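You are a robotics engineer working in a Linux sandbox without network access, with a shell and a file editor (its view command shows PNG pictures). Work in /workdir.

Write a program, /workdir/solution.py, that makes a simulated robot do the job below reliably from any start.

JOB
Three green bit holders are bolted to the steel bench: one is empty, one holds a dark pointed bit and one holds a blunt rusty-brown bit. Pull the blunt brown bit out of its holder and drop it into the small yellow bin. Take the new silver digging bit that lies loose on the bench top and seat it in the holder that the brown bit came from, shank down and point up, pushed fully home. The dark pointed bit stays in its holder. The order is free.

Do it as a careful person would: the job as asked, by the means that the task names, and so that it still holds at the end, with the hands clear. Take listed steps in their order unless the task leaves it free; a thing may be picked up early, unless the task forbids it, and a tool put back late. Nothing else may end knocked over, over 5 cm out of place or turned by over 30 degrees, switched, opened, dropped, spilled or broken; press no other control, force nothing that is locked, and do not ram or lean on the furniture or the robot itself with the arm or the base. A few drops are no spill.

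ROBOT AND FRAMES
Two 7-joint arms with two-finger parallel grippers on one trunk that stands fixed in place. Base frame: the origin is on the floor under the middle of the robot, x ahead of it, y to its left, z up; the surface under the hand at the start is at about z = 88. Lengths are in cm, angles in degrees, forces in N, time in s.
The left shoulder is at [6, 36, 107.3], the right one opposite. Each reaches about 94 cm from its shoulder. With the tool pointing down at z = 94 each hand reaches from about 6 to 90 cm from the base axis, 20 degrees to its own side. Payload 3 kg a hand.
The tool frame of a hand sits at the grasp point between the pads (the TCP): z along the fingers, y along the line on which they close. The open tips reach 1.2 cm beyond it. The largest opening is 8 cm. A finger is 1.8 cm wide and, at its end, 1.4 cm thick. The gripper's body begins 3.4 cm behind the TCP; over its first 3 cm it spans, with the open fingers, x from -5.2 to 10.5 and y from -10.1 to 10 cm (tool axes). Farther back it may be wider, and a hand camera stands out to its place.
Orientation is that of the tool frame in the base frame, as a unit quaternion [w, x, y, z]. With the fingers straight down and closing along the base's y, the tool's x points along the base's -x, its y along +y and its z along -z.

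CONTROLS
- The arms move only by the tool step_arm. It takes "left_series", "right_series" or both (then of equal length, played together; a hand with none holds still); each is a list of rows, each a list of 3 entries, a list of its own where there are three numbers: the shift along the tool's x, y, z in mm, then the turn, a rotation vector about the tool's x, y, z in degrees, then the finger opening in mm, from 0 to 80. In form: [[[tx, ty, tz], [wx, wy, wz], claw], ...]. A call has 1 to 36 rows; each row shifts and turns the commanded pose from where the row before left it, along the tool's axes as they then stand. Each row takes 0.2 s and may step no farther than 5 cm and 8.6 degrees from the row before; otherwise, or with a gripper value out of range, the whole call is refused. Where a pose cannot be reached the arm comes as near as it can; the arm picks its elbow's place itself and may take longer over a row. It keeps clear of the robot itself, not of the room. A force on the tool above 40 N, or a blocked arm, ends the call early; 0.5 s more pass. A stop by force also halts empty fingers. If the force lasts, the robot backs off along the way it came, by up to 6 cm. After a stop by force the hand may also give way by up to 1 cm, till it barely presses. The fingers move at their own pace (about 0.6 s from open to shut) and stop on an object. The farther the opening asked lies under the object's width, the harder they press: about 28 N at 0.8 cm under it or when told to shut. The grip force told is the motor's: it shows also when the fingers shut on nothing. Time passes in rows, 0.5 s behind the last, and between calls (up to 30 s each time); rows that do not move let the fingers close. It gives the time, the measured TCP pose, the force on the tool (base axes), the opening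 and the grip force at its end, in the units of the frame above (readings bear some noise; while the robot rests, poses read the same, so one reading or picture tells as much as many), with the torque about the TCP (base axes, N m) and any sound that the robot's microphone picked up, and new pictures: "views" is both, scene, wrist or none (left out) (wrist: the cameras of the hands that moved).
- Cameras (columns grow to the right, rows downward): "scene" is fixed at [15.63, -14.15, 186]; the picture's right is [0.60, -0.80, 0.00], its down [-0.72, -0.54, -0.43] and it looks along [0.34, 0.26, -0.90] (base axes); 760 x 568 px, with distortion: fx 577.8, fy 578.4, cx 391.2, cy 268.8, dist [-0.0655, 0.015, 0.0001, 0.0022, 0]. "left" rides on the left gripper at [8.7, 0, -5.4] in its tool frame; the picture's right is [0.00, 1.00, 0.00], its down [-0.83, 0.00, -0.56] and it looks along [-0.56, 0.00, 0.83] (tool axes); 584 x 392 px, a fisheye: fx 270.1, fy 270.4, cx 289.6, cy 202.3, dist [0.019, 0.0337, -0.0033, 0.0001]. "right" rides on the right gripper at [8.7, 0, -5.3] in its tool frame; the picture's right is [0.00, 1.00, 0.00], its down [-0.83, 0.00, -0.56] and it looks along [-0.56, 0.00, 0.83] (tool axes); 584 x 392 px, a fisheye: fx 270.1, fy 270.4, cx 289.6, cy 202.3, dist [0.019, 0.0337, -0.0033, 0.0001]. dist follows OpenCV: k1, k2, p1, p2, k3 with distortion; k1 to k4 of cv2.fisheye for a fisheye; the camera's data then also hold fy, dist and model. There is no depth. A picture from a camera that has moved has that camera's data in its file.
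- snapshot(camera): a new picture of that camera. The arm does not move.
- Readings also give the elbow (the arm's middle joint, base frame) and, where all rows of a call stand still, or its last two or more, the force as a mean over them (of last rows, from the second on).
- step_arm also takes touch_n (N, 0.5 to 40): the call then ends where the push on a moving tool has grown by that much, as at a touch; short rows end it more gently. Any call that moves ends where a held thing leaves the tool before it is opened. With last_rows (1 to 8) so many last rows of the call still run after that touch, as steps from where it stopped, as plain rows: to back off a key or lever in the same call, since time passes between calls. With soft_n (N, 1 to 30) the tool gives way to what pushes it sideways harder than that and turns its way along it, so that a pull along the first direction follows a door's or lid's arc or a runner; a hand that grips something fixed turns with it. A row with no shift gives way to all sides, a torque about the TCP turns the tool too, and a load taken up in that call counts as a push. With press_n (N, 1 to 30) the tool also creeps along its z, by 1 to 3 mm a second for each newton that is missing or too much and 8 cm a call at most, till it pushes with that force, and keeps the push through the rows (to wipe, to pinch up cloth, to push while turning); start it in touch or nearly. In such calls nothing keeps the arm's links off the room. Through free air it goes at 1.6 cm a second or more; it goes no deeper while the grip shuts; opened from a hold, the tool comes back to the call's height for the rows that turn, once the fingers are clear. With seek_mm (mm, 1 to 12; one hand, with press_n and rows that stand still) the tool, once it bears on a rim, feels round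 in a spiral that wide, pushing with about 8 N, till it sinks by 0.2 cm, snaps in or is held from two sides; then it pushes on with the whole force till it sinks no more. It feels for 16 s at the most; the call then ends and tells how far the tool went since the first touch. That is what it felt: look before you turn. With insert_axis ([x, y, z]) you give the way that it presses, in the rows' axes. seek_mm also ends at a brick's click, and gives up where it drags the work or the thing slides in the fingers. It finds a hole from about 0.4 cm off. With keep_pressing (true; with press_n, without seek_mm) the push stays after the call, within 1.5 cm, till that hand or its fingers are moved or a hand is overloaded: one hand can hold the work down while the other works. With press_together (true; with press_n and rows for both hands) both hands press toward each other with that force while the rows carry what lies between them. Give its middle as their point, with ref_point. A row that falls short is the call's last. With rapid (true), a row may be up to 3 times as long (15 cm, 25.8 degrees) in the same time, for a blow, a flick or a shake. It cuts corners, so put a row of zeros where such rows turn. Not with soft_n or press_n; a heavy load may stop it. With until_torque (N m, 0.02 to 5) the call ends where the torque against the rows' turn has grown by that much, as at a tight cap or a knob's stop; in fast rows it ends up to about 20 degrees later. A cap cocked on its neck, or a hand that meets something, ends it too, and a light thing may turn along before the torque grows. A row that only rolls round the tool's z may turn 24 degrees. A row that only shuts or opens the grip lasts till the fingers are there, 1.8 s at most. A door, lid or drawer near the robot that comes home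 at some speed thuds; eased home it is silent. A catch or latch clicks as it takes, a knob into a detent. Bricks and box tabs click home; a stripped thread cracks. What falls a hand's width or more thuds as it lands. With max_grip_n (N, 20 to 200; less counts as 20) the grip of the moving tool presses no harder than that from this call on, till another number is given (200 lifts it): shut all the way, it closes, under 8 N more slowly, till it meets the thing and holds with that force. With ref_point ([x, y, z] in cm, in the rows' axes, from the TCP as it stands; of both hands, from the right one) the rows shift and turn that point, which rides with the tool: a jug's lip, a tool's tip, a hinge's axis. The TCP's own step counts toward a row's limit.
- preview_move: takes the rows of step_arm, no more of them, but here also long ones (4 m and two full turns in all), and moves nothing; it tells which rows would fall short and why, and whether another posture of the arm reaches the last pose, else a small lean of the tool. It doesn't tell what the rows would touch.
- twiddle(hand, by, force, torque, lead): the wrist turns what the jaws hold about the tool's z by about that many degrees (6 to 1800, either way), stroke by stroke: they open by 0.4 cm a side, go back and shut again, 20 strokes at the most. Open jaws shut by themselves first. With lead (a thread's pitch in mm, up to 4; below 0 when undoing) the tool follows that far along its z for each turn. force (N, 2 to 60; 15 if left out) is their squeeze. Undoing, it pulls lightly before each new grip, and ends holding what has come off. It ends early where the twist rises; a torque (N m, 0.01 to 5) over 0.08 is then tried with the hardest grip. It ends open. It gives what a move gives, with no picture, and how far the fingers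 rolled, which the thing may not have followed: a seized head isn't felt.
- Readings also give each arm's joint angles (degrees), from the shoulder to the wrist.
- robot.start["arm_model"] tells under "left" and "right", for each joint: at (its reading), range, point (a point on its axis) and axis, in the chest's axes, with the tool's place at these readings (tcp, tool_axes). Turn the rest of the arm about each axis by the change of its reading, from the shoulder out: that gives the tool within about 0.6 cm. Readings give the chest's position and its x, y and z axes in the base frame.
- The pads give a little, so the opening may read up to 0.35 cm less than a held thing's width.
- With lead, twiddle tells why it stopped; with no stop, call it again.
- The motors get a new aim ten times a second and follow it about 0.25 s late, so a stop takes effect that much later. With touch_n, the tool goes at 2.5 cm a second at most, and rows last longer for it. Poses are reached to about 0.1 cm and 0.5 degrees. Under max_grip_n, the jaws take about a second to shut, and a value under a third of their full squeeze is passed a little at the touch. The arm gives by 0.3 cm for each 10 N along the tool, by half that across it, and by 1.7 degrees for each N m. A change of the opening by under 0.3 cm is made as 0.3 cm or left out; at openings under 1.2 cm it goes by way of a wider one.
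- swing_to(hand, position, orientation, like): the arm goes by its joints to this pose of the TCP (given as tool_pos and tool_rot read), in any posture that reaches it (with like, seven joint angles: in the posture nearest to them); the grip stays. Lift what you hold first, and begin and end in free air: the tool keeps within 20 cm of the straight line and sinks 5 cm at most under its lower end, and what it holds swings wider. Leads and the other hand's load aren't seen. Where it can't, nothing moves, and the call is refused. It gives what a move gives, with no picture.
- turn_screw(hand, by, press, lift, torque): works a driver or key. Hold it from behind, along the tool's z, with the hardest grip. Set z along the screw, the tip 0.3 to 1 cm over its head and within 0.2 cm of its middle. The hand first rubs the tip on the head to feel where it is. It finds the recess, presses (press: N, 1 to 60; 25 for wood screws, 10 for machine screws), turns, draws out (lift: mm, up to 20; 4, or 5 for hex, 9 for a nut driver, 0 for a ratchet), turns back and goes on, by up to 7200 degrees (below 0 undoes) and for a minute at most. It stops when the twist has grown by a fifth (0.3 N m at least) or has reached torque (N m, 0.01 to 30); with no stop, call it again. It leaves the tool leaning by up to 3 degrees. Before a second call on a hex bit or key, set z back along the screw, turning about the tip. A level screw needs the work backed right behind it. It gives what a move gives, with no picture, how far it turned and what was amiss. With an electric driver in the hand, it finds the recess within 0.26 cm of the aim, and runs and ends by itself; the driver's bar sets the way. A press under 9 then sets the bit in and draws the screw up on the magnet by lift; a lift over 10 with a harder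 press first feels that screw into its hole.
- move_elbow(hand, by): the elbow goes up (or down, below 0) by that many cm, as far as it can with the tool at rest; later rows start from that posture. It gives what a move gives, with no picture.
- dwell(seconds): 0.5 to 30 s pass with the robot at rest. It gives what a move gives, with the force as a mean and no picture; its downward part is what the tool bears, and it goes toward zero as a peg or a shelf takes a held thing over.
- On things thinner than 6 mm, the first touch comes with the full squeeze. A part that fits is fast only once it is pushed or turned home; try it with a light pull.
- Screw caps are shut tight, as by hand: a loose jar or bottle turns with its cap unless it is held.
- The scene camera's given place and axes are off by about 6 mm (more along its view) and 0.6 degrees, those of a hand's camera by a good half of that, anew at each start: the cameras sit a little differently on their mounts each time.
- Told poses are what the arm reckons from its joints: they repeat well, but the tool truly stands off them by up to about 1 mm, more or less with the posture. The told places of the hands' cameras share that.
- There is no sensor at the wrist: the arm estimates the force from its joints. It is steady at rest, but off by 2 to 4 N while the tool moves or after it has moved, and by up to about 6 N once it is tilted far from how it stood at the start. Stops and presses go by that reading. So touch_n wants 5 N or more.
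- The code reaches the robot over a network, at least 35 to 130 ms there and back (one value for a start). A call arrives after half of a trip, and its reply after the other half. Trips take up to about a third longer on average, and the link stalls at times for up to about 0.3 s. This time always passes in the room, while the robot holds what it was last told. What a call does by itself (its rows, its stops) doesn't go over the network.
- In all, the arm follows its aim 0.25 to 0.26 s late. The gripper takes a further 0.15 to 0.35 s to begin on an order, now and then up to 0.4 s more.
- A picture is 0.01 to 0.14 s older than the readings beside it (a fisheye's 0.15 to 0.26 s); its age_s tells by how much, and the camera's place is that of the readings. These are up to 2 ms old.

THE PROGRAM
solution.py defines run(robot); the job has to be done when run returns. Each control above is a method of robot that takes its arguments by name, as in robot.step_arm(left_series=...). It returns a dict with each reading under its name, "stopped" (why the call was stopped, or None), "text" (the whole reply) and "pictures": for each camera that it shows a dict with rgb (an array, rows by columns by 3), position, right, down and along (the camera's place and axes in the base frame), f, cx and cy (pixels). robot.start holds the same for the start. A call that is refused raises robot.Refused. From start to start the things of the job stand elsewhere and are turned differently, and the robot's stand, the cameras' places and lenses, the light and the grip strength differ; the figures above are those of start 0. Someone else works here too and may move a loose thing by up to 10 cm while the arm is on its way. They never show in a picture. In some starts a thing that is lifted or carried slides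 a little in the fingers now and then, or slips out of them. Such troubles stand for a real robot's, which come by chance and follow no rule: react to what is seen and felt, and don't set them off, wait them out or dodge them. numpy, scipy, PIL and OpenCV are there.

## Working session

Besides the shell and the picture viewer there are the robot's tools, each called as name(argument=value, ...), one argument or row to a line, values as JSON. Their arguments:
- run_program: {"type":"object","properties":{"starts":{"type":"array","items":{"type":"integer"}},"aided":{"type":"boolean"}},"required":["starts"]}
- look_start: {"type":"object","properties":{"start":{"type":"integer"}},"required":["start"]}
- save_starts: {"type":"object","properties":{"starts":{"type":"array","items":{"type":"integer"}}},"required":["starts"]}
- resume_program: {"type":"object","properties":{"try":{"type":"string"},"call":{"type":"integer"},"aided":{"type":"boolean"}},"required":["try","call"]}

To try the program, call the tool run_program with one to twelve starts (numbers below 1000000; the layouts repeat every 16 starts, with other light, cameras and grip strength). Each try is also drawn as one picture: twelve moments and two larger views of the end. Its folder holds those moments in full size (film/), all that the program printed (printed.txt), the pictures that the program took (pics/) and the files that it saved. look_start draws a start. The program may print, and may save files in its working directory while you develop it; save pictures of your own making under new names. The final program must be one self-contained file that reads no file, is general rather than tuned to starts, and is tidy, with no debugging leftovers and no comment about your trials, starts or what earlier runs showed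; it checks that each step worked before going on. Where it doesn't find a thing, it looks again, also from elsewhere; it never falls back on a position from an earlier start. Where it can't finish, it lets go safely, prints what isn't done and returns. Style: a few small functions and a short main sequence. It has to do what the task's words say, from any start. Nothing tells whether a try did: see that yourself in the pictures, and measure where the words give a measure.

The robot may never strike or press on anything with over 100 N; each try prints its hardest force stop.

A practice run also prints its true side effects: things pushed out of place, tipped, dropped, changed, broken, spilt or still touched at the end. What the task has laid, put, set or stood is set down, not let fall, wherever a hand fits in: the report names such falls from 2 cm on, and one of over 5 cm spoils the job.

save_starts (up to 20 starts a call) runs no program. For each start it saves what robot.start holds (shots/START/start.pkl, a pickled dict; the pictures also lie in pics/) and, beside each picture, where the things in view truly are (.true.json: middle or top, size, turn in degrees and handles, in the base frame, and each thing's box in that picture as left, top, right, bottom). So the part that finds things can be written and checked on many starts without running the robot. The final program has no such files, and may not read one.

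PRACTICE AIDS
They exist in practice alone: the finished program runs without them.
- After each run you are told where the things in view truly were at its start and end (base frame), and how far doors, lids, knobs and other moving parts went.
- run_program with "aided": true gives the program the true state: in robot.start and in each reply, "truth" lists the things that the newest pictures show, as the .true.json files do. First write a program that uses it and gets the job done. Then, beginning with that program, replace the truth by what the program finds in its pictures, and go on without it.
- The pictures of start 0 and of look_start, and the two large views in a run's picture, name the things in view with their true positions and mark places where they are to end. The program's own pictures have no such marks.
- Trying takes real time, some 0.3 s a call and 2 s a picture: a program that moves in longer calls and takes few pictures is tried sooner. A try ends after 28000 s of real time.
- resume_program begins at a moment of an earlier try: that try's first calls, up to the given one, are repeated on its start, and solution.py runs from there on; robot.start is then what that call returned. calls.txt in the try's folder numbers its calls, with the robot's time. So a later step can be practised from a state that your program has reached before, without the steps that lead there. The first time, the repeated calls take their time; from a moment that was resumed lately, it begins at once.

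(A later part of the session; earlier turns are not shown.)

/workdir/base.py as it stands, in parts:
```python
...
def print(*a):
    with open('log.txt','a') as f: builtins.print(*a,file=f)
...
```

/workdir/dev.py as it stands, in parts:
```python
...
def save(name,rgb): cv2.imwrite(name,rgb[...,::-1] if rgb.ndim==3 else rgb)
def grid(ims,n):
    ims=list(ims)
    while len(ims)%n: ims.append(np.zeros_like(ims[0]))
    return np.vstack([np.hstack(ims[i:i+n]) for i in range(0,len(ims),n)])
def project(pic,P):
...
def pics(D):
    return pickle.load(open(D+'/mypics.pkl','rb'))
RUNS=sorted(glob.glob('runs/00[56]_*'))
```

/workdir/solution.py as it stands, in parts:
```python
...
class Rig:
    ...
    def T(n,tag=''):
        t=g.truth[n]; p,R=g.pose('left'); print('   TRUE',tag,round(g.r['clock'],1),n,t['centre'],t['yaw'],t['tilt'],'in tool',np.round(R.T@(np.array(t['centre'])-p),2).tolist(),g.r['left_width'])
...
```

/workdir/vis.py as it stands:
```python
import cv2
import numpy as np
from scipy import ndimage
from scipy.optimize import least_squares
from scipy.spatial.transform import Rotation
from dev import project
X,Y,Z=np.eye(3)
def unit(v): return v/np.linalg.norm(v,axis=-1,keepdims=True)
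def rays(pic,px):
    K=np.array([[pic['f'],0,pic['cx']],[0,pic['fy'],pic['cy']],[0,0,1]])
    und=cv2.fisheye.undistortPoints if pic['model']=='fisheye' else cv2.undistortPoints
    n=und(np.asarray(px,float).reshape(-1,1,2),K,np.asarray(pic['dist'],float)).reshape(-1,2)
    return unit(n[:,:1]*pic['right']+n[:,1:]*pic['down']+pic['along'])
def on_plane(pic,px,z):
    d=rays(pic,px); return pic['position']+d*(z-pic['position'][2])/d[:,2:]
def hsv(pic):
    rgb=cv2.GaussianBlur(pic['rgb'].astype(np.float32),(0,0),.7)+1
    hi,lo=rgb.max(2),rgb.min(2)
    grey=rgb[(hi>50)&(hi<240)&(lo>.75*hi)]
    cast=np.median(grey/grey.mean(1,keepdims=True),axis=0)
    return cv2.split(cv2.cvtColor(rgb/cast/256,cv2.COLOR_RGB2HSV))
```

View /workdir/v/a.png

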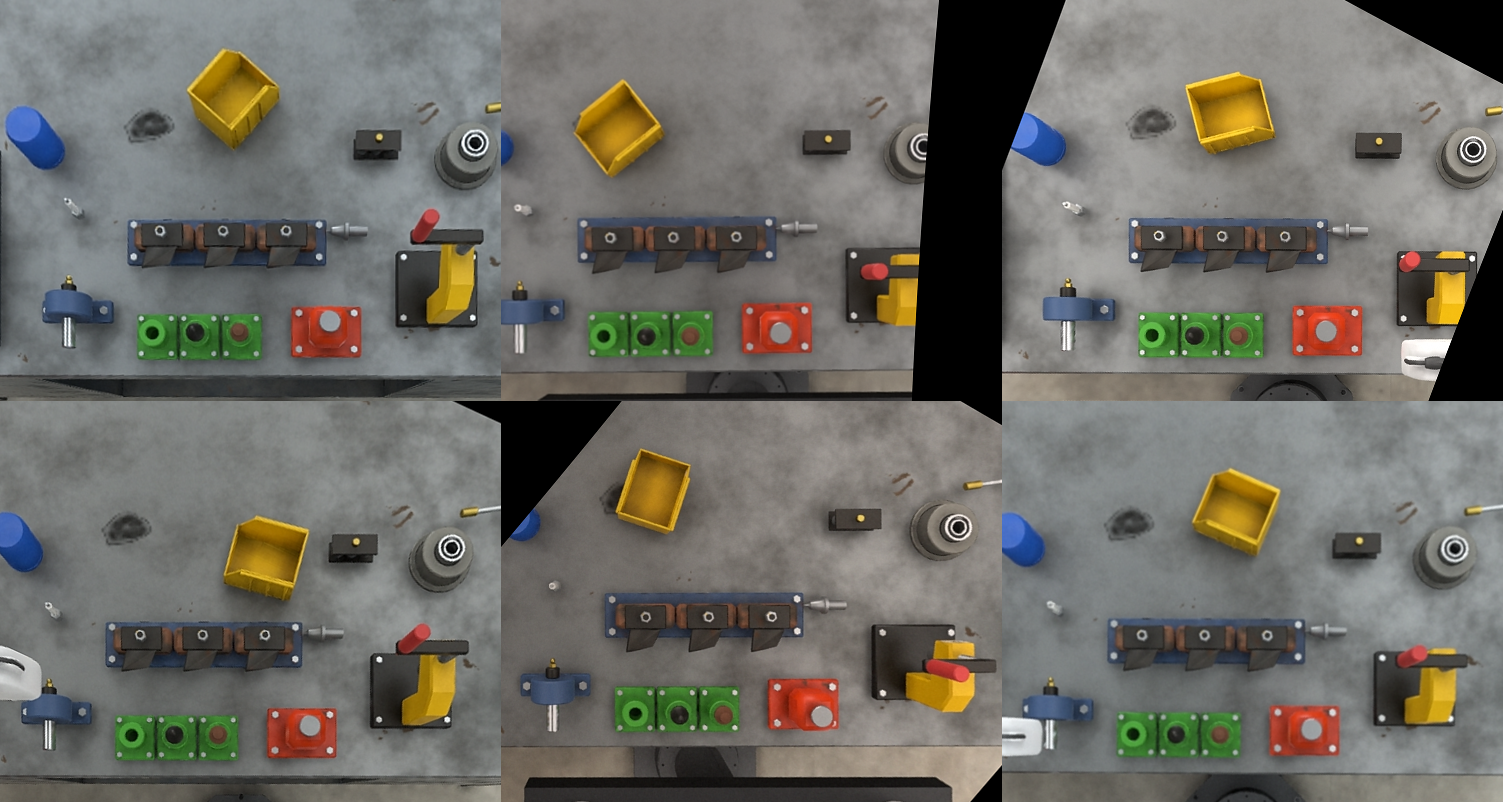

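```bash
cd /workdir; cat >> vis.py <<'E'
COLOURS={"green":(90,128,.42,1),"brown":(13,27,.36,.66),"yellow":(35,50,.66,1)}
def colour_mask(pic,name):
    h,s,v=hsv(pic); h0,h1,s0,s1=COLOURS[name]
    return (h>h0)&(h<h1)&(s>s0)&(s<=s1)&(v>.08)
def blobs(mask,least):
    lab,n=ndimage.label(mask)
    sizes=np.bincount(lab.ravel())
    return [lab==i for i in range(1,n+1) if sizes[i]>=least]
def bolt_heads(pic,z):
    h,s,v=hsv(pic); green=colour_mask(pic,'green')
    found=[]
    for b in blobs(ndimage.binary_fill_holes(green)&~green,30):
        px=np.argwhere(b)[:,::-1]; P=on_plane(pic,px,z)
        if np.median(s[b])<.2 and np.median(v[b])>.3 and .9<np.ptp(P,axis=0).max()<2.: found.append(px.mean(0))
    return np.array(found).reshape(-1,2)
def remount(pic,m):
    A=np.array([pic['right'],pic['down'],pic['along']]); B=Rotation.from_rotvec(m[3:]).as_matrix().T@A
    return dict(pic,position=pic['position']+m[:3]@A,right=B[0],down=B[1],along=B[2])
def calibrate(pics,z):
    pts,obs=[],[]
    for pic in pics:
        px=bolt_heads(pic,z); idx=[]
        if not len(px): continue
        P=on_plane(pic,px,z)
        if pts:
            d=(np.array(pts)[None]-P[:,None]).reshape(-1,3); d=d[np.linalg.norm(d,axis=1)<3]
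            P=P+max(d,key=lambda e:np.sum(np.linalg.norm(d-e,axis=1)<.5)-.1*np.linalg.norm(e),default=0)
        for p in P:
            near=[i for i,q in enumerate(pts) if np.linalg.norm(p-q)<.9]
            if not near: pts.append(p)
            idx.append(near[0] if near else len(pts)-1)
        obs.append((pic,idx,px))
    def res(x):
        B=x[6:].reshape(-1,3); B=np.c_[B[:,:2],np.full(len(B),B[:,2].mean())]
        return np.concatenate([(project(remount(p,x[:6]),B[i])-px).ravel()/1.5 for p,i,px in obs]+[x[:3]/.35,x[3:6]/.006])
    r=least_squares(res,np.r_[np.zeros(6),np.ravel(pts)],loss='soft_l1')
    return r.x[:6],r.x[6:].reshape(-1,3),np.sqrt(np.mean(r.fun**2))*1.5,[len(o[1]) for o in obs]
E
python - <<'E'
from dev import *
from vis import *
np.set_printoptions(precision=2,suppress=True,linewidth=200)
for D in RUNS:
    P=pics(D); t=P[1]['truth']; h=np.array(t['first bit holder']['centre'])
    H=[p for p in P if p.get('tag')=='holder']
    m,B,rms,n=calibrate(H,89.3)
    b=B[np.linalg.norm(B[:,:2]-h[:2],axis=1)<5.3]
    print(D[-7:],m[:3],np.degrees(m[3:]),round(rms,2),n,len(B),len(b),b.mean(0)-[h[0],h[1],88])
E
```

```text
_start1 [ 0.38 -0.08  0.13] [ 0.03 -0.03 -0.15] 0.4 [5, 8, 5, 3, 5] 10 4 [-0.02  0.03  1.2 ]
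start14 [-0.27 -0.02 -0.19] [-0.03 -0.09  0.03] 0.3 [5, 7, 5, 3, 5] 10 4 [0.02 0.02 1.93]
_start2 [0.22 0.16 0.41] [ 0.    0.3  -0.03] 0.53 [5, 6, 5, 2, 5] 10 4 [-0.02 -0.01  0.24]
_start3 [ 0.05  0.14 -0.07] [-0.16  0.22 -0.01] 0.39 [5, 8, 5, 3, 5] 10 4 [0.05 0.1  1.52]
start10 [-0.03 -0.18  0.4 ] [ 0.21 -0.1  -0.05] 0.43 [5, 8, 5, 3, 5] 10 4 [0.02 0.01 0.76]
start11 [ 0.13 -0.02  0.29] [ 0.07  0.29 -0.04] 0.54 [5, 8, 5, 3, 5] 10 4 [-0.02  0.04  1.71]
_start4 [0.16 0.13 0.16] [-0.02  0.1  -0.04] 0.26 [5, 8, 5, 3, 5] 10 4 [ 0.02 -0.02  1.75]
_start5 [ 0.15 -0.18  0.  ] [ 0.07 -0.02 -0.07] 0.32 [5, 8, 5, 3, 5] 10 4 [0.02 0.05 1.67]
_start6 [-0.19  0.17 -0.07] [-0.13 -0.03  0.  ] 0.26 [5, 8, 5, 3, 5] 10 4 [0.   0.06 0.9 ]
_start7 [-0.22  0.28 -0.03] [-0.22  0.02 -0.05] 0.35 [5, 8, 5, 3, 5] 10 4 [-0.03  0.02  2.11]
_start8 [0.23 0.18 0.19] [-0.02  0.38  0.02] 0.47 [5, 8, 5, 2, 5] 10 4 [0.01 0.04 1.13]
_start9 [ 0.05 -0.09  0.26] [ 0.17  0.05 -0.03] 0.42 [5, 8, 5, 3, 5] 10 4 [0.06 0.   0.44]
```

```bash
cd /workdir; python - <<'E'
s=open('vis.py').read()
s=s.replace("B=x[6:].reshape(-1,3); B=np.c_[B[:,:2],np.full(len(B),B[:,2].mean())]","B=np.c_[x[7:].reshape(-1,2),np.full(len(pts),x[6])]")
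s=s.replace("np.r_[np.zeros(6),np.ravel(pts)]","np.r_[np.zeros(6),z,np.array(pts)[:,:2].ravel()]").replace("r.x[6:].reshape(-1,3)","np.c_[r.x[7:].reshape(-1,2),np.full(len(pts),r.x[6])]")
s+='''
NEW=np.array([(0,0),(0,.8),(.2,.97),(3.5,.97),(3.5,1.7),(4.1,1.7),(4.8,1.2),(6.9,.75),(6.9,.55),(8.2,0)])-[3.8,0]
OLD=np.array([(0,0),(0,.8),(.2,.97),(3.5,.97),(3.5,1.7),(4.1,1.7),(4.8,1.2),(6.4,.9),(6.4,0)])-[3.8,0]
def samples(profile,step=.15):
    out=[]
    for a,b in zip(profile[:-1],profile[1:]):
        L=np.linalg.norm(b-a); n=int(np.ceil(L/step))
        if b[0]-a[0]>.3:
            for t in (np.arange(n)+.5)/n: out.append([*(a+t*(b-a)),(a[1]-b[1])/L,(b[0]-a[0])/L])
    return np.array(out)
def outline(profile,view,dist):
    """local coords: x along axis, y toward eye, z sideways"""
    eye=dist*np.array([view,np.sqrt(max(1-view**2,1e-6)),0])
    s,r,ns,nr=samples(profile).T
    c=(r*nr-(eye[0]-s)*ns)/(eye[1]*nr); ok=abs(c)<1
    s,r,ns,nr,c=[np.tile(a[ok],2) for a in(s,r,ns,nr,c)]; sn=np.sqrt(1-c*c)*np.repeat([1,-1],ok.sum())
    P=[np.c_[s,r*c,r*sn]]; T=[np.c_[nr,-ns*c,-ns*sn]]
    for a,(s,r),b in zip(profile[:-2],profile[1:-1],profile[2:]):
        u,v=unit((s,r)-a),unit(b-(s,r))
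        if u[0]*v[1]-u[1]*v[0]>0: continue
        f=np.arange(0,2*np.pi,.15/r); p=np.c_[np.full(len(f),s),r*np.cos(f),r*np.sin(f)]
        e=eye-p; er=e[:,1]*np.cos(f)+e[:,2]*np.sin(f)
        rim=(er*u[0]-e[:,0]*u[1])*(er*v[0]-e[:,0]*v[1])<0
        P.append(p[rim]); T.append(np.c_[0*f,-np.sin(f),np.cos(f)][rim])
    P,T=np.vstack(P),np.vstack(T)
    Q=P[:,None]+unit(eye-P)[:,None]*np.arange(.1,6,.1)[:,None]
    hid=(np.hypot(Q[...,1],Q[...,2])<np.interp(Q[...,0],*profile.T)-.02).any(1)
    return P[~hid],T[~hid]
def frames(eye,c,a):
    side=unit(np.cross(a,eye-c)); return np.stack([a,np.cross(side,a),side],-2)
def draw(pic,profile,c,a,half=None,size=360):
    e=pic['position']-c; P,T=outline(profile,unit(e)@a,np.linalg.norm(e)); uv=project(pic,c+P@frames(pic['position'],c,a))
    m=(uv.max(0)+uv.min(0))/2; half=half or np.ptp(uv,axis=0).max()*.62; k=size/2/half
    im=cv2.warpAffine(pic['rgb'],np.array([[k,0,size/2-k*m[0]],[0,k,size/2-k*m[1]]]),(size,size),flags=cv2.INTER_CUBIC)
    im=(255*(im/255)**.7).astype(np.uint8)
    for q in (uv-m)*k+size/2: cv2.circle(im,tuple(int(round(x)) for x in q),1,(255,0,255),-1)
    return im
def axis_of(t):
    y,k=np.radians(t['yaw']-90),np.radians(t['tilt']); return np.array([np.cos(y)*np.sin(k),np.sin(y)*np.sin(k),np.cos(k)])
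def calibrated(D):
    from dev import pics
    P=pics(D); m,B,_,_=calibrate([p for p in P if p.get('tag')=='holder'],89.3)
    return [remount(p,m) if p['cam']=='left' else p for p in P],B
'''
open('vis.py','w').write(s)
E
python - <<'E'
from dev import *
from vis import *
print([round(calibrated(D)[1][0,2],2) for D in RUNS])
P,_=calibrated('runs/006_start7'); ims=[]
for i in (1,3,5,8):
    t=P[i]['truth']['blunt digging bit']; a=-P[i]['left'][1][:,2] if i>5 else Z; ims.append(draw(P[i],OLD,np.array(t['centre'])+.6*a,a))
for i in (13,15,18,19,20,21,27,28):
    t=P[i]['truth']['new digging bit']; a=axis_of(t) if t['tilt']>10 else Z; ims.append(draw(P[i],NEW,np.array(t['centre'])-.3*a,a))
save('v/a.png',grid(ims,4))
E
```

```text
[np.float64(89.08), np.float64(89.55), np.float64(88.72), np.float64(89.25), np.float64(89.71), np.float64(89.68), np.float64(89.14), np.float64(89.55), np.float64(89.39), np.float64(89.1), np.float64(89.33), np.float64(89.59)]
```

View /workdir/v/a.png

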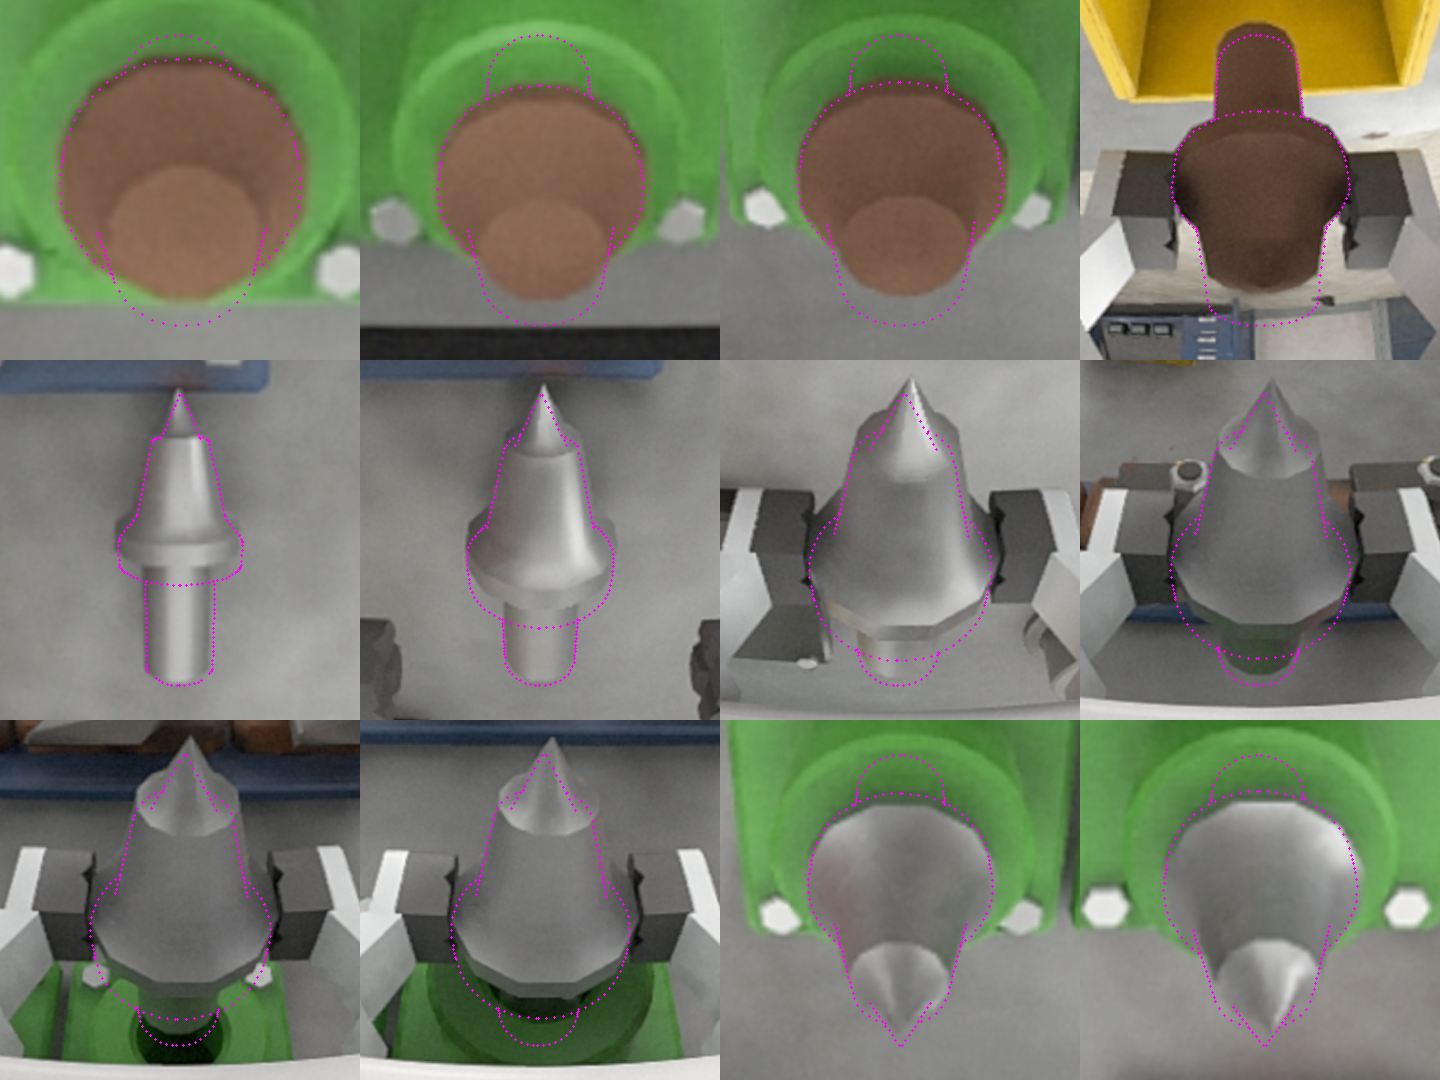

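```bash
cd /workdir; cat >> vis.py <<'E'
def edge_field(rgb):
    im=cv2.GaussianBlur(np.log(rgb.astype(np.float32)+30),(0,0),.9)
    g=cv2.Sobel(im,-1,1,0)/8+1j*cv2.Sobel(im,-1,0,1)/8
    f=(g*g).mean(2)
    return f/np.sqrt((abs(f)+1e-5)*(ndimage.maximum_filter(abs(f),5)+1.5e-4))
def sample(f,uv):
    uv=uv.astype(np.float32)
    r=cv2.remap(f,uv[...,0],uv[...,1],cv2.INTER_LINEAR); return r[...,0]+1j*r[...,1]
def two(f,blur=0):
    f=np.dstack([f.real,f.imag]).astype(np.float32)
    return cv2.GaussianBlur(f,(0,0),blur) if blur else f
def score(pic,f,P,T,c,a):
    F=frames(pic['position'],c,a); W=c[:,None]+P@F
    uv=project(pic,W); t=project(pic,W+.01*T@F)-uv; t=t[...,0]+1j*t[...,1]
    return -(sample(f,uv)*np.conj(t/abs(t))**2).real.mean(1)
E
sed -i 's/\[x\[:3\]\/.35,x\[3:6\]\/.006\]/[x[:3]\/.35,x[3:6]\/.006,[(x[6]-89.33)*ZW]]/' vis.py; echo "ZW=30" >> vis.py
python - <<'E'
from dev import *
from vis import *
from scipy.optimize import minimize
np.set_printoptions(precision=2,suppress=True,linewidth=200)
data={'new':[],'old':[]}
for D in RUNS:
    P,_=calibrated(D)
    for i in (6,8,10):
        t=P[i]['truth']['blunt digging bit']; a=-P[i]['left'][1][:,2]; data['old'].append((P[i],two(edge_field(P[i]['rgb']),1),np.array(t['centre'])+.6*a,a))
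    for i in (1,3,5):
        t=P[i]['truth']['blunt digging bit']; data['old'].append((P[i],two(edge_field(P[i]['rgb']),1),np.array(t['centre'])+.6*Z,Z))
    for i in (13,14,15,18,20,27):
        t=P[i]['truth']['new digging bit']; a=axis_of(t) if t['tilt']>10 else Z; data['new'].append((P[i],two(edge_field(P[i]['rgb']),1),np.array(t['centre'])-.3*a,a))
def new(x): return np.array([(x[0],0),(x[0],x[1]-.12),(x[0]+.2,x[1]),(x[2],x[1]),(x[2],x[3]),(x[4],x[3]),(x[5],x[6]),(x[7],x[8]),(x[7],x[9]),(x[10],0)])-[3.8,0]
def old(x): return np.array([(x[0],0),(x[0],x[1]-.12),(x[0]+.2,x[1]),(x[2],x[1]),(x[2],x[3]),(x[4],x[3]),(x[5],x[6]),(x[7],x[8]),(x[7],0)])-[3.8,0]
for nm,fn,x in(('new',new,[0,.95,3.7,1.72,4.2,4.8,1.2,7,.8,.55,8.2]),('old',old,[0,.95,3.6,1.72,4.2,4.8,1.2,5.8,.95])):
    x=np.array(x,float)
    def S(x):
        return np.mean([score(p,f,*outline(fn(x),unit(p['position']-c)@a,np.linalg.norm(p['position']-c)),c[None],a[None])[0] for p,f,c,a in data[nm]])
    best=S(x)
    for st in(.1,.1,.05,.05,.03,.02):
        for i in range(len(x)):
            for sg in(1,-1):
                y=x.copy(); y[i]+=sg*st; v=S(y)
                if v>best: best,x=v,y; break
    print(nm,x,best)
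E
```

```text
new [-0.03  0.97  3.95  1.75  4.42  4.87  1.2   6.97  0.8   0.45  8.13] 0.321654374184388
old [-0.22  0.97  3.68  1.75  4.33  4.97  1.4   5.95  0.95] 0.45655013137400385
```

```bash
cd /workdir; cat >> vis.py <<'E'
NEW=np.array([(-4.1,0),(-4.1,.85),(-3.9,.97),(-.17,.97),(-.17,1.75),(.32,1.75),(.78,1.2),(2.88,.8),(2.88,.47),(4.07,0)])
OLD=np.array([(-4.2,0),(-4.2,.85),(-4.0,.97),(-.32,.97),(-.32,1.75),(.33,1.75),(.95,1.3),(1.95,.95),(1.95,0)])
def fit(pics,profile,c,a,shift,lean,n=400,above=-9,prior=.004,seed=0):
    rng=np.random.default_rng(seed); fields=[edge_field(p['rgb']) for p in pics]
    x=np.zeros((1,6))
    def pose(x): return c+x[:,:3]@shift,unit(a+x[:,3:]@lean)
    for spread in (1,.5,.35,.25,.17,.12,.08,.05,.03):
        c0,a0=[v[0] for v in pose(x)]
        x=np.vstack([x,x[rng.integers(len(x),size=n)]+spread*rng.normal(size=(n,6))]); s=0
        for p,f in zip(pics,fields):
            e=p['position']-c0; d=np.linalg.norm(e); P,T=outline(profile,e@a0/d,d); k=P[:,0]>above
            s=s+score(p,two(f,max(.8,.3*spread*abs(shift).max()*p['f']/d)),P[k],T[k],*pose(x))/len(pics)
        o=np.argsort(prior*s.max()/.4*(x*x).sum(1)-s)[:20]; x=x[o]
    return pose(x)[0][0],pose(x)[1][0],s[o[0]]
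E
cat > t1.py <<'E'
from dev import *
from vis import *
import time
np.set_printoptions(precision=2,suppress=True,linewidth=220)
rng=np.random.default_rng(1)
for D in RUNS:
    P,_=calibrated(D); out=[]
    t=P[13]['truth']['new digging bit']; c0=np.array(t['centre']); a0=axis_of(t); t0=time.time()
    c,a,s=fit([P[13],P[15]],NEW,c0+rng.normal(size=3)*[.5,.5,.1],unit(a0+rng.normal(size=3)*.1),np.diag([.7,.7,.2]),np.eye(3)*.15)
    out+=['lying',c-c0,np.degrees(a-a0).round()[[0,2]],round(s,2),round(time.time()-t0,1)]
    for i in (18,19,20):
        t=P[i]['truth']['new digging bit']; c0=np.array(t['centre']); p,R=P[i]['left']
        c,a,s=fit([P[i]],NEW,p+R@(rng.normal(size=3)*[.4,0,.4]),R[:,0],np.diag([1.,.1,.6])@R.T,np.diag([0,.04,.08])@R.T)
        out+=['|',R.T@(c-c0),np.degrees(R.T@a).round()[1:],round(s,2)]
    print(D[-3:],*out)
E
python t1.py
```

```text
rt1 lying [-0.08  0.05  0.32] [ 1. -0.] 0.43 0.2 | [-1.24 -0.08  0.39] [-0.  0.] 0.39 | [-0.15  0.02  0.11] [0. 2.] 0.4 | [ 0.02 -0.03 -0.1 ] [ 0. -0.] 0.42
t14 lying [ 0.04 -0.05 -0.21] [ 0. -0.] 0.44 0.2 | [-1.42  0.02  0.78] [-0.  1.] 0.39 | [-0.25 -0.08  0.55] [0. 2.] 0.42 | [-0.15 -0.07  0.29] [ 0. -0.] 0.44
rt2 lying [-0.03  0.14  0.23] [ 0. -0.] 0.46 0.2 | [-0.99 -0.11  0.22] [-0. -0.] 0.41 | [ 0.02  0.01 -0.07] [ 0. -0.] 0.43 | [ 0.03  0.03 -0.07] [ 0. -0.] 0.42
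rt3 lying [-0.   -0.21 -0.37] [ 2. -2.] 0.32 0.2 | [0.09 0.03 0.02] [ 1. -1.] 0.43 | [ 0.03 -0.02  0.08] [ 0. -1.] 0.45 | [ 0.1  -0.02  0.07] [ 0. -0.] 0.44
t10 lying [-0.08  0.04  0.15] [-0. -1.] 0.47 0.1 | [ 0.04 -0.11 -0.27] [ 0. -1.] 0.47 | [-0.06 -0.09 -0.23] [ 0. -2.] 0.47 | [ 0.04 -0.04 -0.2 ] [ 0. -1.] 0.47
t11 lying [-0.04  0.2   0.14] [1. 0.] 0.44 0.2 | [-0.91 -0.08  0.25] [-0.  1.] 0.44 | [ 0.19 -0.11 -0.2 ] [-0. -0.] 0.43 | [ 0.18 -0.07 -0.17] [0. 0.] 0.42
rt4 lying [ 0.04 -0.04  0.05] [ 0. -1.] 0.45 0.2 | [ 0.08  0.01 -0.09] [ 0. -0.] 0.42 | [ 0.15 -0.   -0.05] [-0. -0.] 0.36 | [-0.18  0.02  0.04] [-0. -0.] 0.41
rt5 lying [0.05 0.07 0.04] [-0. -0.] 0.47 0.2 | [-1.09 -0.    0.45] [-1.  1.] 0.42 | [-0.07 -0.07  0.33] [-0.  2.] 0.43 | [-0.26 -0.    0.43] [-0.  3.] 0.4
rt6 lying [0.06 0.02 0.12] [-1.  5.] 0.34 0.2 | [ 0.04 -0.02  0.05] [-1. -1.] 0.47 | [ 0.01 -0.04  0.01] [-1. -0.] 0.48 | [-0.04  0.    0.05] [-0. -0.] 0.44
rt7 lying [ 0.02 -0.09 -0.16] [ 0. -0.] 0.42 0.2 | [0.03 0.04 0.14] [ 0. -1.] 0.48 | [0.02 0.07 0.17] [ 0. -1.] 0.47 | [0.07 0.04 0.19] [ 1. -0.] 0.47
rt8 lying [-0.06  0.05  0.1 ] [-0. -4.] 0.38 0.1 | [-0.78  0.04  0.08] [-1.  1.] 0.39 | [ 0.09 -0.05 -0.06] [-0.  3.] 0.38 | [-0.04 -0.02 -0.01] [-0.  3.] 0.4
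rt9 lying [0.04 0.07 0.07] [ 0. -0.] 0.42 0.2 | [-1.1   0.09  0.39] [-1. -0.] 0.41 | [-0.03 -0.05 -0.01] [ 0. -1.] 0.42 | [-0.04 -0.07  0.03] [ 0. -0.] 0.42
```

```bash
cd /workdir; cat > t2.py <<'E'
from dev import *
from vis import *
ims=[]
for D in ['runs/005_start14','runs/006_start5']:
    P,_=calibrated(D)
    for i in (18,19):
        t=P[i]['truth']['new digging bit']; c0=np.array(t['centre']); p,R=P[i]['left']
        c,a,s=fit([P[i]],NEW,p,R[:,0],np.diag([1.,.1,.6])@R.T,np.diag([0,.04,.08])@R.T)
        print(R.T@(c-p),R.T@(c0-p),s)
        ims+=[draw(P[i],NEW,c,a),draw(P[i],NEW,c0,R[:,0])]
save('v/a.png',grid(ims,4))
E
python t2.py
```

```text
[-1.31933045  0.03905571  0.83411207] [0.10988649 0.01022703 0.04025379] 0.3902672994827867
[-0.21861836 -0.02863157  0.61879159] [0.02       0.05039524 0.069716  ] 0.4230705597192289
[-1.04029904 -0.00687154  0.65219387] [ 0.08977198 -0.01889662  0.20020966] 0.42157316618197227
[ 0.03612222 -0.07258552  0.57611326] [ 0.09       -0.00067892  0.23999904] 0.4314675524506458
```

View /workdir/v/a.png

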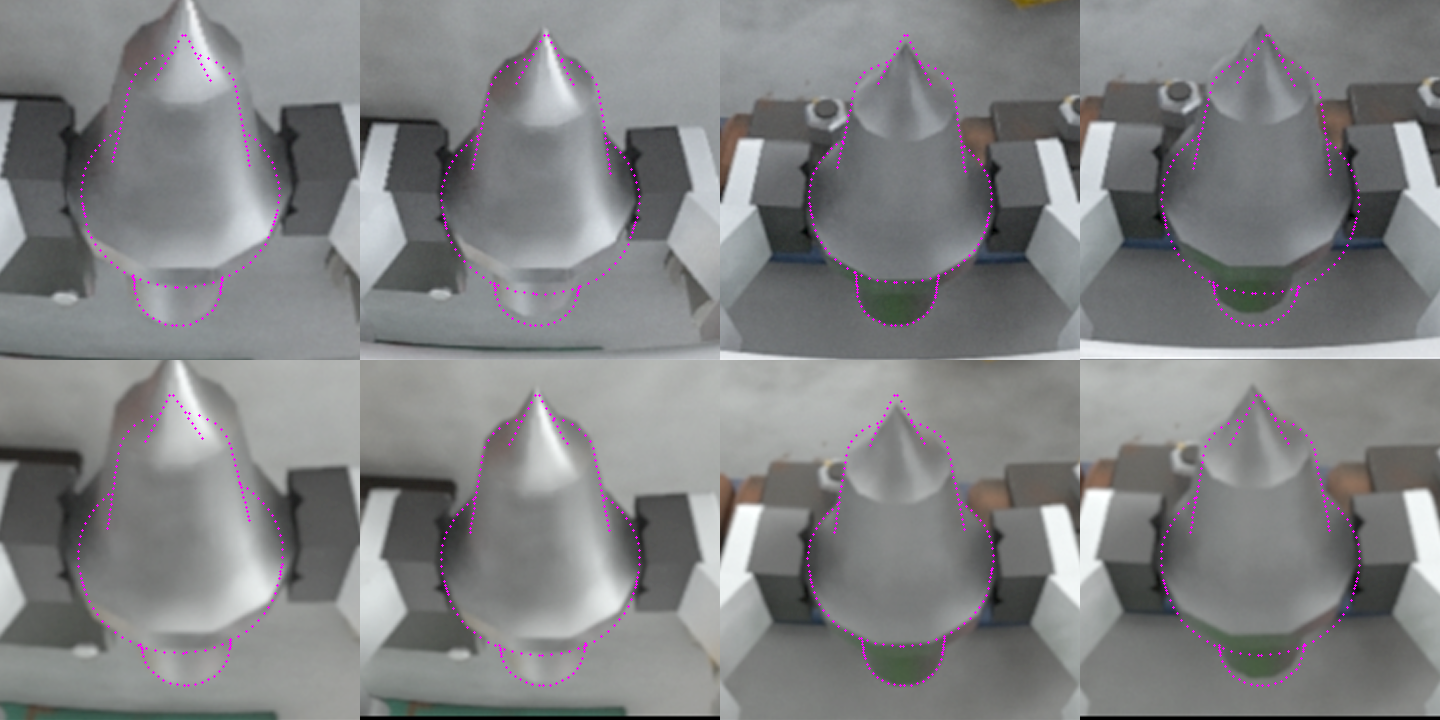

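```bash
cd /workdir; python - <<'E'
s=open('vis.py').read()
s=s.replace("rim=(er*u[0]-e[:,0]*u[1])*(er*v[0]-e[:,0]*v[1])<0","rim=np.maximum(er*u[0]-e[:,0]*u[1],er*v[0]-e[:,0]*v[1])>0")
s=s.replace("NEW=np.array([(-4.1,0),(-4.1,.85),(-3.9,.97),","NEW=np.array([(-4.05,0),(-4.05,.96),").replace("OLD=np.array([(-4.2,0),(-4.2,.85),(-4.0,.97),","OLD=np.array([(-4.15,0),(-4.15,.96),")
open('vis.py','w').write(s)
E
python - <<'E'
from dev import *
from vis import *
np.set_printoptions(precision=2,suppress=True,linewidth=200)
data={'new':[],'old':[]}
for D in RUNS:
    P,_=calibrated(D)
    for i in (6,8,10):
        t=P[i]['truth']['blunt digging bit']; a=-P[i]['left'][1][:,2]; data['old'].append((P[i],two(edge_field(P[i]['rgb']),1),np.array(t['centre'])+.8*a,a))
    for i in (1,3,5):
        t=P[i]['truth']['blunt digging bit']; data['old'].append((P[i],two(edge_field(P[i]['rgb']),1),np.array(t['centre'])+.8*Z,Z))
    for i in (13,14,15,18,19,20,27):
        t=P[i]['truth']['new digging bit']; a=axis_of(t) if t['tilt']>10 else Z; data['new'].append((P[i],two(edge_field(P[i]['rgb']),1.3),np.array(t['centre']),a))
def new(x): return np.array([(x[0],0),(x[0],x[1]),(x[2],x[1]),(x[2],x[3]),(x[4],x[3]),(x[5],x[6]),(x[7],x[8]),(x[7],x[9]),(x[10],0)])
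def old(x): return np.array([(x[0],0),(x[0],x[1]),(x[2],x[1]),(x[2],x[3]),(x[4],x[3]),(x[5],x[6]),(x[7],x[8]),(x[7],0)])
for nm,fn,x in(('new',new,[-4.05,.96,-.17,1.73,.32,.8,1.2,2.88,.8,.47,4.07]),('old',old,[-4.15,.96,-.25,1.73,.33,.9,1.25,1.95,.95])):
    x=np.array(x,float)
    def S(x):
        return np.mean([score(p,f,*outline(fn(x),unit(p['position']-c)@a,np.linalg.norm(p['position']-c)),c[None],a[None])[0] for p,f,c,a in data[nm]])
    best=S(x)
    for st in(.1,.1,.05,.05,.03,.02):
        for i in range(len(x)):
            for sg in(1,-1):
                y=x.copy(); y[i]+=sg*st; v=S(y)
                if v>best: best,x=v,y; break
    print(nm,x,best)
E
python t1.py
```

```text
new [-4.03  0.91 -0.14  1.77  0.32  0.5   1.16  2.92  0.77  0.44  4.04] 0.27919099738907416
old [-4.03  0.99 -0.3   1.76  0.25  1.05  1.35  1.95  0.95] 0.4249361020141694
rt1 lying [-0.07  0.08  0.27] [ 0. -0.] 0.37 0.3 | [ 0.07 -0.06 -0.09] [ 1. -1.] 0.46 | [-0.    0.03 -0.11] [ 0. -1.] 0.44 | [ 0.02 -0.03 -0.1 ] [ 0. -0.] 0.46
t14 lying [ 0.03  0.   -0.19] [0. 0.] 0.38 0.3 | [-0.11 -0.05  0.28] [0. 0.] 0.44 | [-0.09 -0.09  0.33] [ 0. -1.] 0.47 | [-0.15 -0.07  0.3 ] [ 0. -0.] 0.49
rt2 lying [-0.03  0.19  0.23] [-0. -0.] 0.41 0.2 | [ 0.01 -0.07 -0.13] [ 0. -0.] 0.46 | [ 0.03  0.01 -0.07] [ 0. -1.] 0.47 | [ 0.03  0.03 -0.07] [ 0. -1.] 0.47
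rt3 lying [-0.04 -0.09 -0.27] [ 1. -2.] 0.27 0.2 | [0.07 0.03 0.06] [ 1. -0.] 0.43 | [ 0.08 -0.02  0.07] [ 0. -1.] 0.48 | [ 0.11 -0.02  0.08] [ 1. -1.] 0.49
t10 lying [-0.08  0.13  0.2 ] [-0. -1.] 0.43 0.2 | [ 0.03 -0.1  -0.24] [ 0. -1.] 0.49 | [ 0.08 -0.09 -0.25] [ 0. -2.] 0.5 | [ 0.05 -0.03 -0.2 ] [ 0. -1.] 0.51
t11 lying [-0.03  0.22  0.1 ] [ 0. -1.] 0.37 0.3 | [ 0.22 -0.05 -0.1 ] [-0. -0.] 0.47 | [ 0.18 -0.11 -0.19] [-0. -0.] 0.47 | [ 0.2  -0.07 -0.16] [ 0. -0.] 0.46
rt4 lying [0.04 0.02 0.05] [-0. -2.] 0.42 0.2 | [ 0.06  0.   -0.05] [ 0. -0.] 0.44 | [0.11 0.01 0.  ] [-0. -0.] 0.41 | [-0.05  0.01  0.03] [0. 0.] 0.46
rt5 lying [ 0.04  0.1  -0.02] [-0. -1.] 0.39 0.3 | [0.06 0.01 0.04] [-1. -0.] 0.46 | [ 0.08 -0.06  0.13] [-0. -1.] 0.48 | [0.02 0.   0.16] [-0.  0.] 0.47
rt6 lying [ 0.03 -0.12  0.08] [0. 0.] 0.27 0.2 | [ 0.05 -0.02  0.07] [-1. -1.] 0.47 | [ 0.02 -0.04  0.01] [-0. -1.] 0.51 | [-0.02  0.    0.05] [-0. -1.] 0.49
rt7 lying [ 0.01 -0.04 -0.15] [ 0. -2.] 0.37 0.3 | [0.02 0.04 0.17] [ 0. -1.] 0.45 | [0.04 0.07 0.18] [ 0. -1.] 0.49 | [0.05 0.04 0.22] [ 1. -0.] 0.51
rt8 lying [-0.04  0.16  0.28] [-0. -0.] 0.33 0.2 | [ 0.25  0.06 -0.27] [ 0. -0.] 0.44 | [ 0.21 -0.04 -0.27] [-0. -0.] 0.43 | [ 0.18 -0.03 -0.26] [-0.  0.] 0.46
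rt9 lying [0.05 0.14 0.07] [ 0. -1.] 0.35 0.3 | [0.01 0.07 0.03] [-0. -1.] 0.47 | [-0.03 -0.05  0.02] [ 0. -1.] 0.46 | [-0.05 -0.05  0.04] [ 0. -1.] 0.46
```

```bash
cd /workdir; cat > t3.py <<'E'
from dev import *
from vis import *
np.set_printoptions(precision=2,suppress=True,linewidth=220)
for D in RUNS:
    P=pics(D); h=np.array(P[1]['truth']['first bit holder']['centre']); _,B,_,_=calibrate(P[1:6],89.3)
    obs=[]
    for i in (1,2,3,4,5,6,20,23,24,27,28):
        px=bolt_heads(P[i],89.3)
        if not len(px): continue
        d=np.linalg.norm(on_plane(P[i],px,89.3)[:,None]-B[None],axis=2); k=d.min(1)<1
        if k.any(): obs.append((P[i],d.argmin(1)[k],px[k]))
    for fw in(1e-6,.03):
        def res(x):
            Q=np.c_[x[8:].reshape(-1,2),np.full(len(B),x[6])]
            return np.concatenate([(project(dict(remount(p,x[:6]),f=p['f']*(1+x[7]),fy=p['fy']*(1+x[7])),Q[i])-px).ravel()/.7 for p,i,px in obs]+[x[:3]/.35,x[3:6]/.006,[x[7]/fw]])
        r=least_squares(res,np.r_[np.zeros(6),89.3,0,B[:,:2].ravel()],loss='soft_l1',x_scale='jac')
        print(D[-3:],len(obs),r.x[:3],np.degrees(r.x[3:6]),'z',r.x[6].round(2),'f%',(100*r.x[7]).round(2),'rms',(.7*np.sqrt(np.mean(r.fun**2))).round(2),end=' || ')
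    print(P[1]['f'])
print(B-h)
E
python t3.py
```

```text
rt1 10 [ 0.35 -0.17  0.27] [-0.09  0.03 -0.52] z 89.0 f% 0.0 rms 0.37 || rt1 10 [ 0.35 -0.16  0.23] [-0.08  0.04 -0.52] z 89.01 f% 0.27 rms 0.37 || 270.1
t14 10 [-0.26 -0.06 -0.63] [-0.01 -0.14 -0.07] z 89.37 f% -0.0 rms 0.41 || t14 10 [-0.26 -0.06 -0.59] [-0.02 -0.15 -0.07] z 89.37 f% -0.26 rms 0.41 || 270.1
rt2 10 [0.1  0.37 0.9 ] [0.16 0.65 0.23] z 89.19 f% -0.0 rms 0.5 || rt2 10 [0.11 0.37 0.93] [0.15 0.64 0.23] z 89.18 f% -0.21 rms 0.5 || 270.1
rt3 10 [-0.02  0.03 -0.06] [-0.31  0.4  -0.19] z 89.06 f% 0.0 rms 0.46 || rt3 10 [-0.04  0.07 -0.26] [-0.22  0.44 -0.21] z 89.12 f% 1.56 rms 0.45 || 270.1
t10 10 [ 0.04 -0.27  0.69] [ 0.11 -0.28 -0.04] z 89.65 f% -0.0 rms 0.4 || t10 10 [ 0.04 -0.27  0.69] [ 0.11 -0.28 -0.04] z 89.65 f% -0.02 rms 0.4 || 270.1
t11 10 [ 0.05 -0.14  0.99] [-0.25  0.53 -0.09] z 89.75 f% 0.0 rms 0.61 || t11 10 [ 0.02 -0.1   0.77] [-0.15  0.59 -0.09] z 89.77 f% 1.51 rms 0.59 || 270.1
rt4 10 [0.16 0.17 0.23] [-0.01  0.1  -0.13] z 89.28 f% 0.0 rms 0.35 || rt4 10 [0.16 0.18 0.21] [-0.    0.1  -0.13] z 89.28 f% 0.16 rms 0.35 || 270.1
rt5 10 [ 0.19 -0.27 -0.13] [-0.02 -0.1  -0.18] z 89.38 f% 0.0 rms 0.36 || rt5 10 [ 0.18 -0.26 -0.24] [ 0.01 -0.08 -0.18] z 89.39 f% 0.85 rms 0.35 || 270.1
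rt6 10 [-0.2   0.14 -0.06] [-0.24 -0.01 -0.04] z 89.41 f% -0.0 rms 0.25 || rt6 10 [-0.2   0.14 -0.04] [-0.25 -0.01 -0.05] z 89.41 f% -0.15 rms 0.25 || 270.1
rt7 10 [-0.28  0.34 -0.01] [-0.18  0.18 -0.2 ] z 89.18 f% -0.0 rms 0.39 || rt7 10 [-0.28  0.34 -0.01] [-0.19  0.18 -0.2 ] z 89.17 f% -0.04 rms 0.39 || 270.1
rt8 10 [0.17 0.2  0.57] [0.09 0.52 0.16] z 89.36 f% -0.0 rms 0.57 || rt8 10 [0.17 0.19 0.69] [0.06 0.52 0.16] z 89.35 f% -0.85 rms 0.57 || 270.1
rt9 10 [ 0.1  -0.37  0.08] [ 0.04 -0.13 -0.16] z 89.07 f% -0.0 rms 0.64 || rt9 10 [ 0.1  -0.38  0.17] [ 0.01 -0.13 -0.16] z 89.08 f% -0.52 rms 0.64 || 270.1
[[-3.44 -3.01 -1.07]
 [-3.45  3.03 -1.07]
 [-3.46  5.53 -1.07]
 [-3.43 11.56 -1.07]
 [-3.39 14.06 -1.07]
 [ 3.63 14.03 -1.07]
 [ 3.6  11.53 -1.07]
 [ 3.57  5.5  -1.07]
 [ 3.55  3.01 -1.07]
 [ 3.52 -3.02 -1.07]]
```

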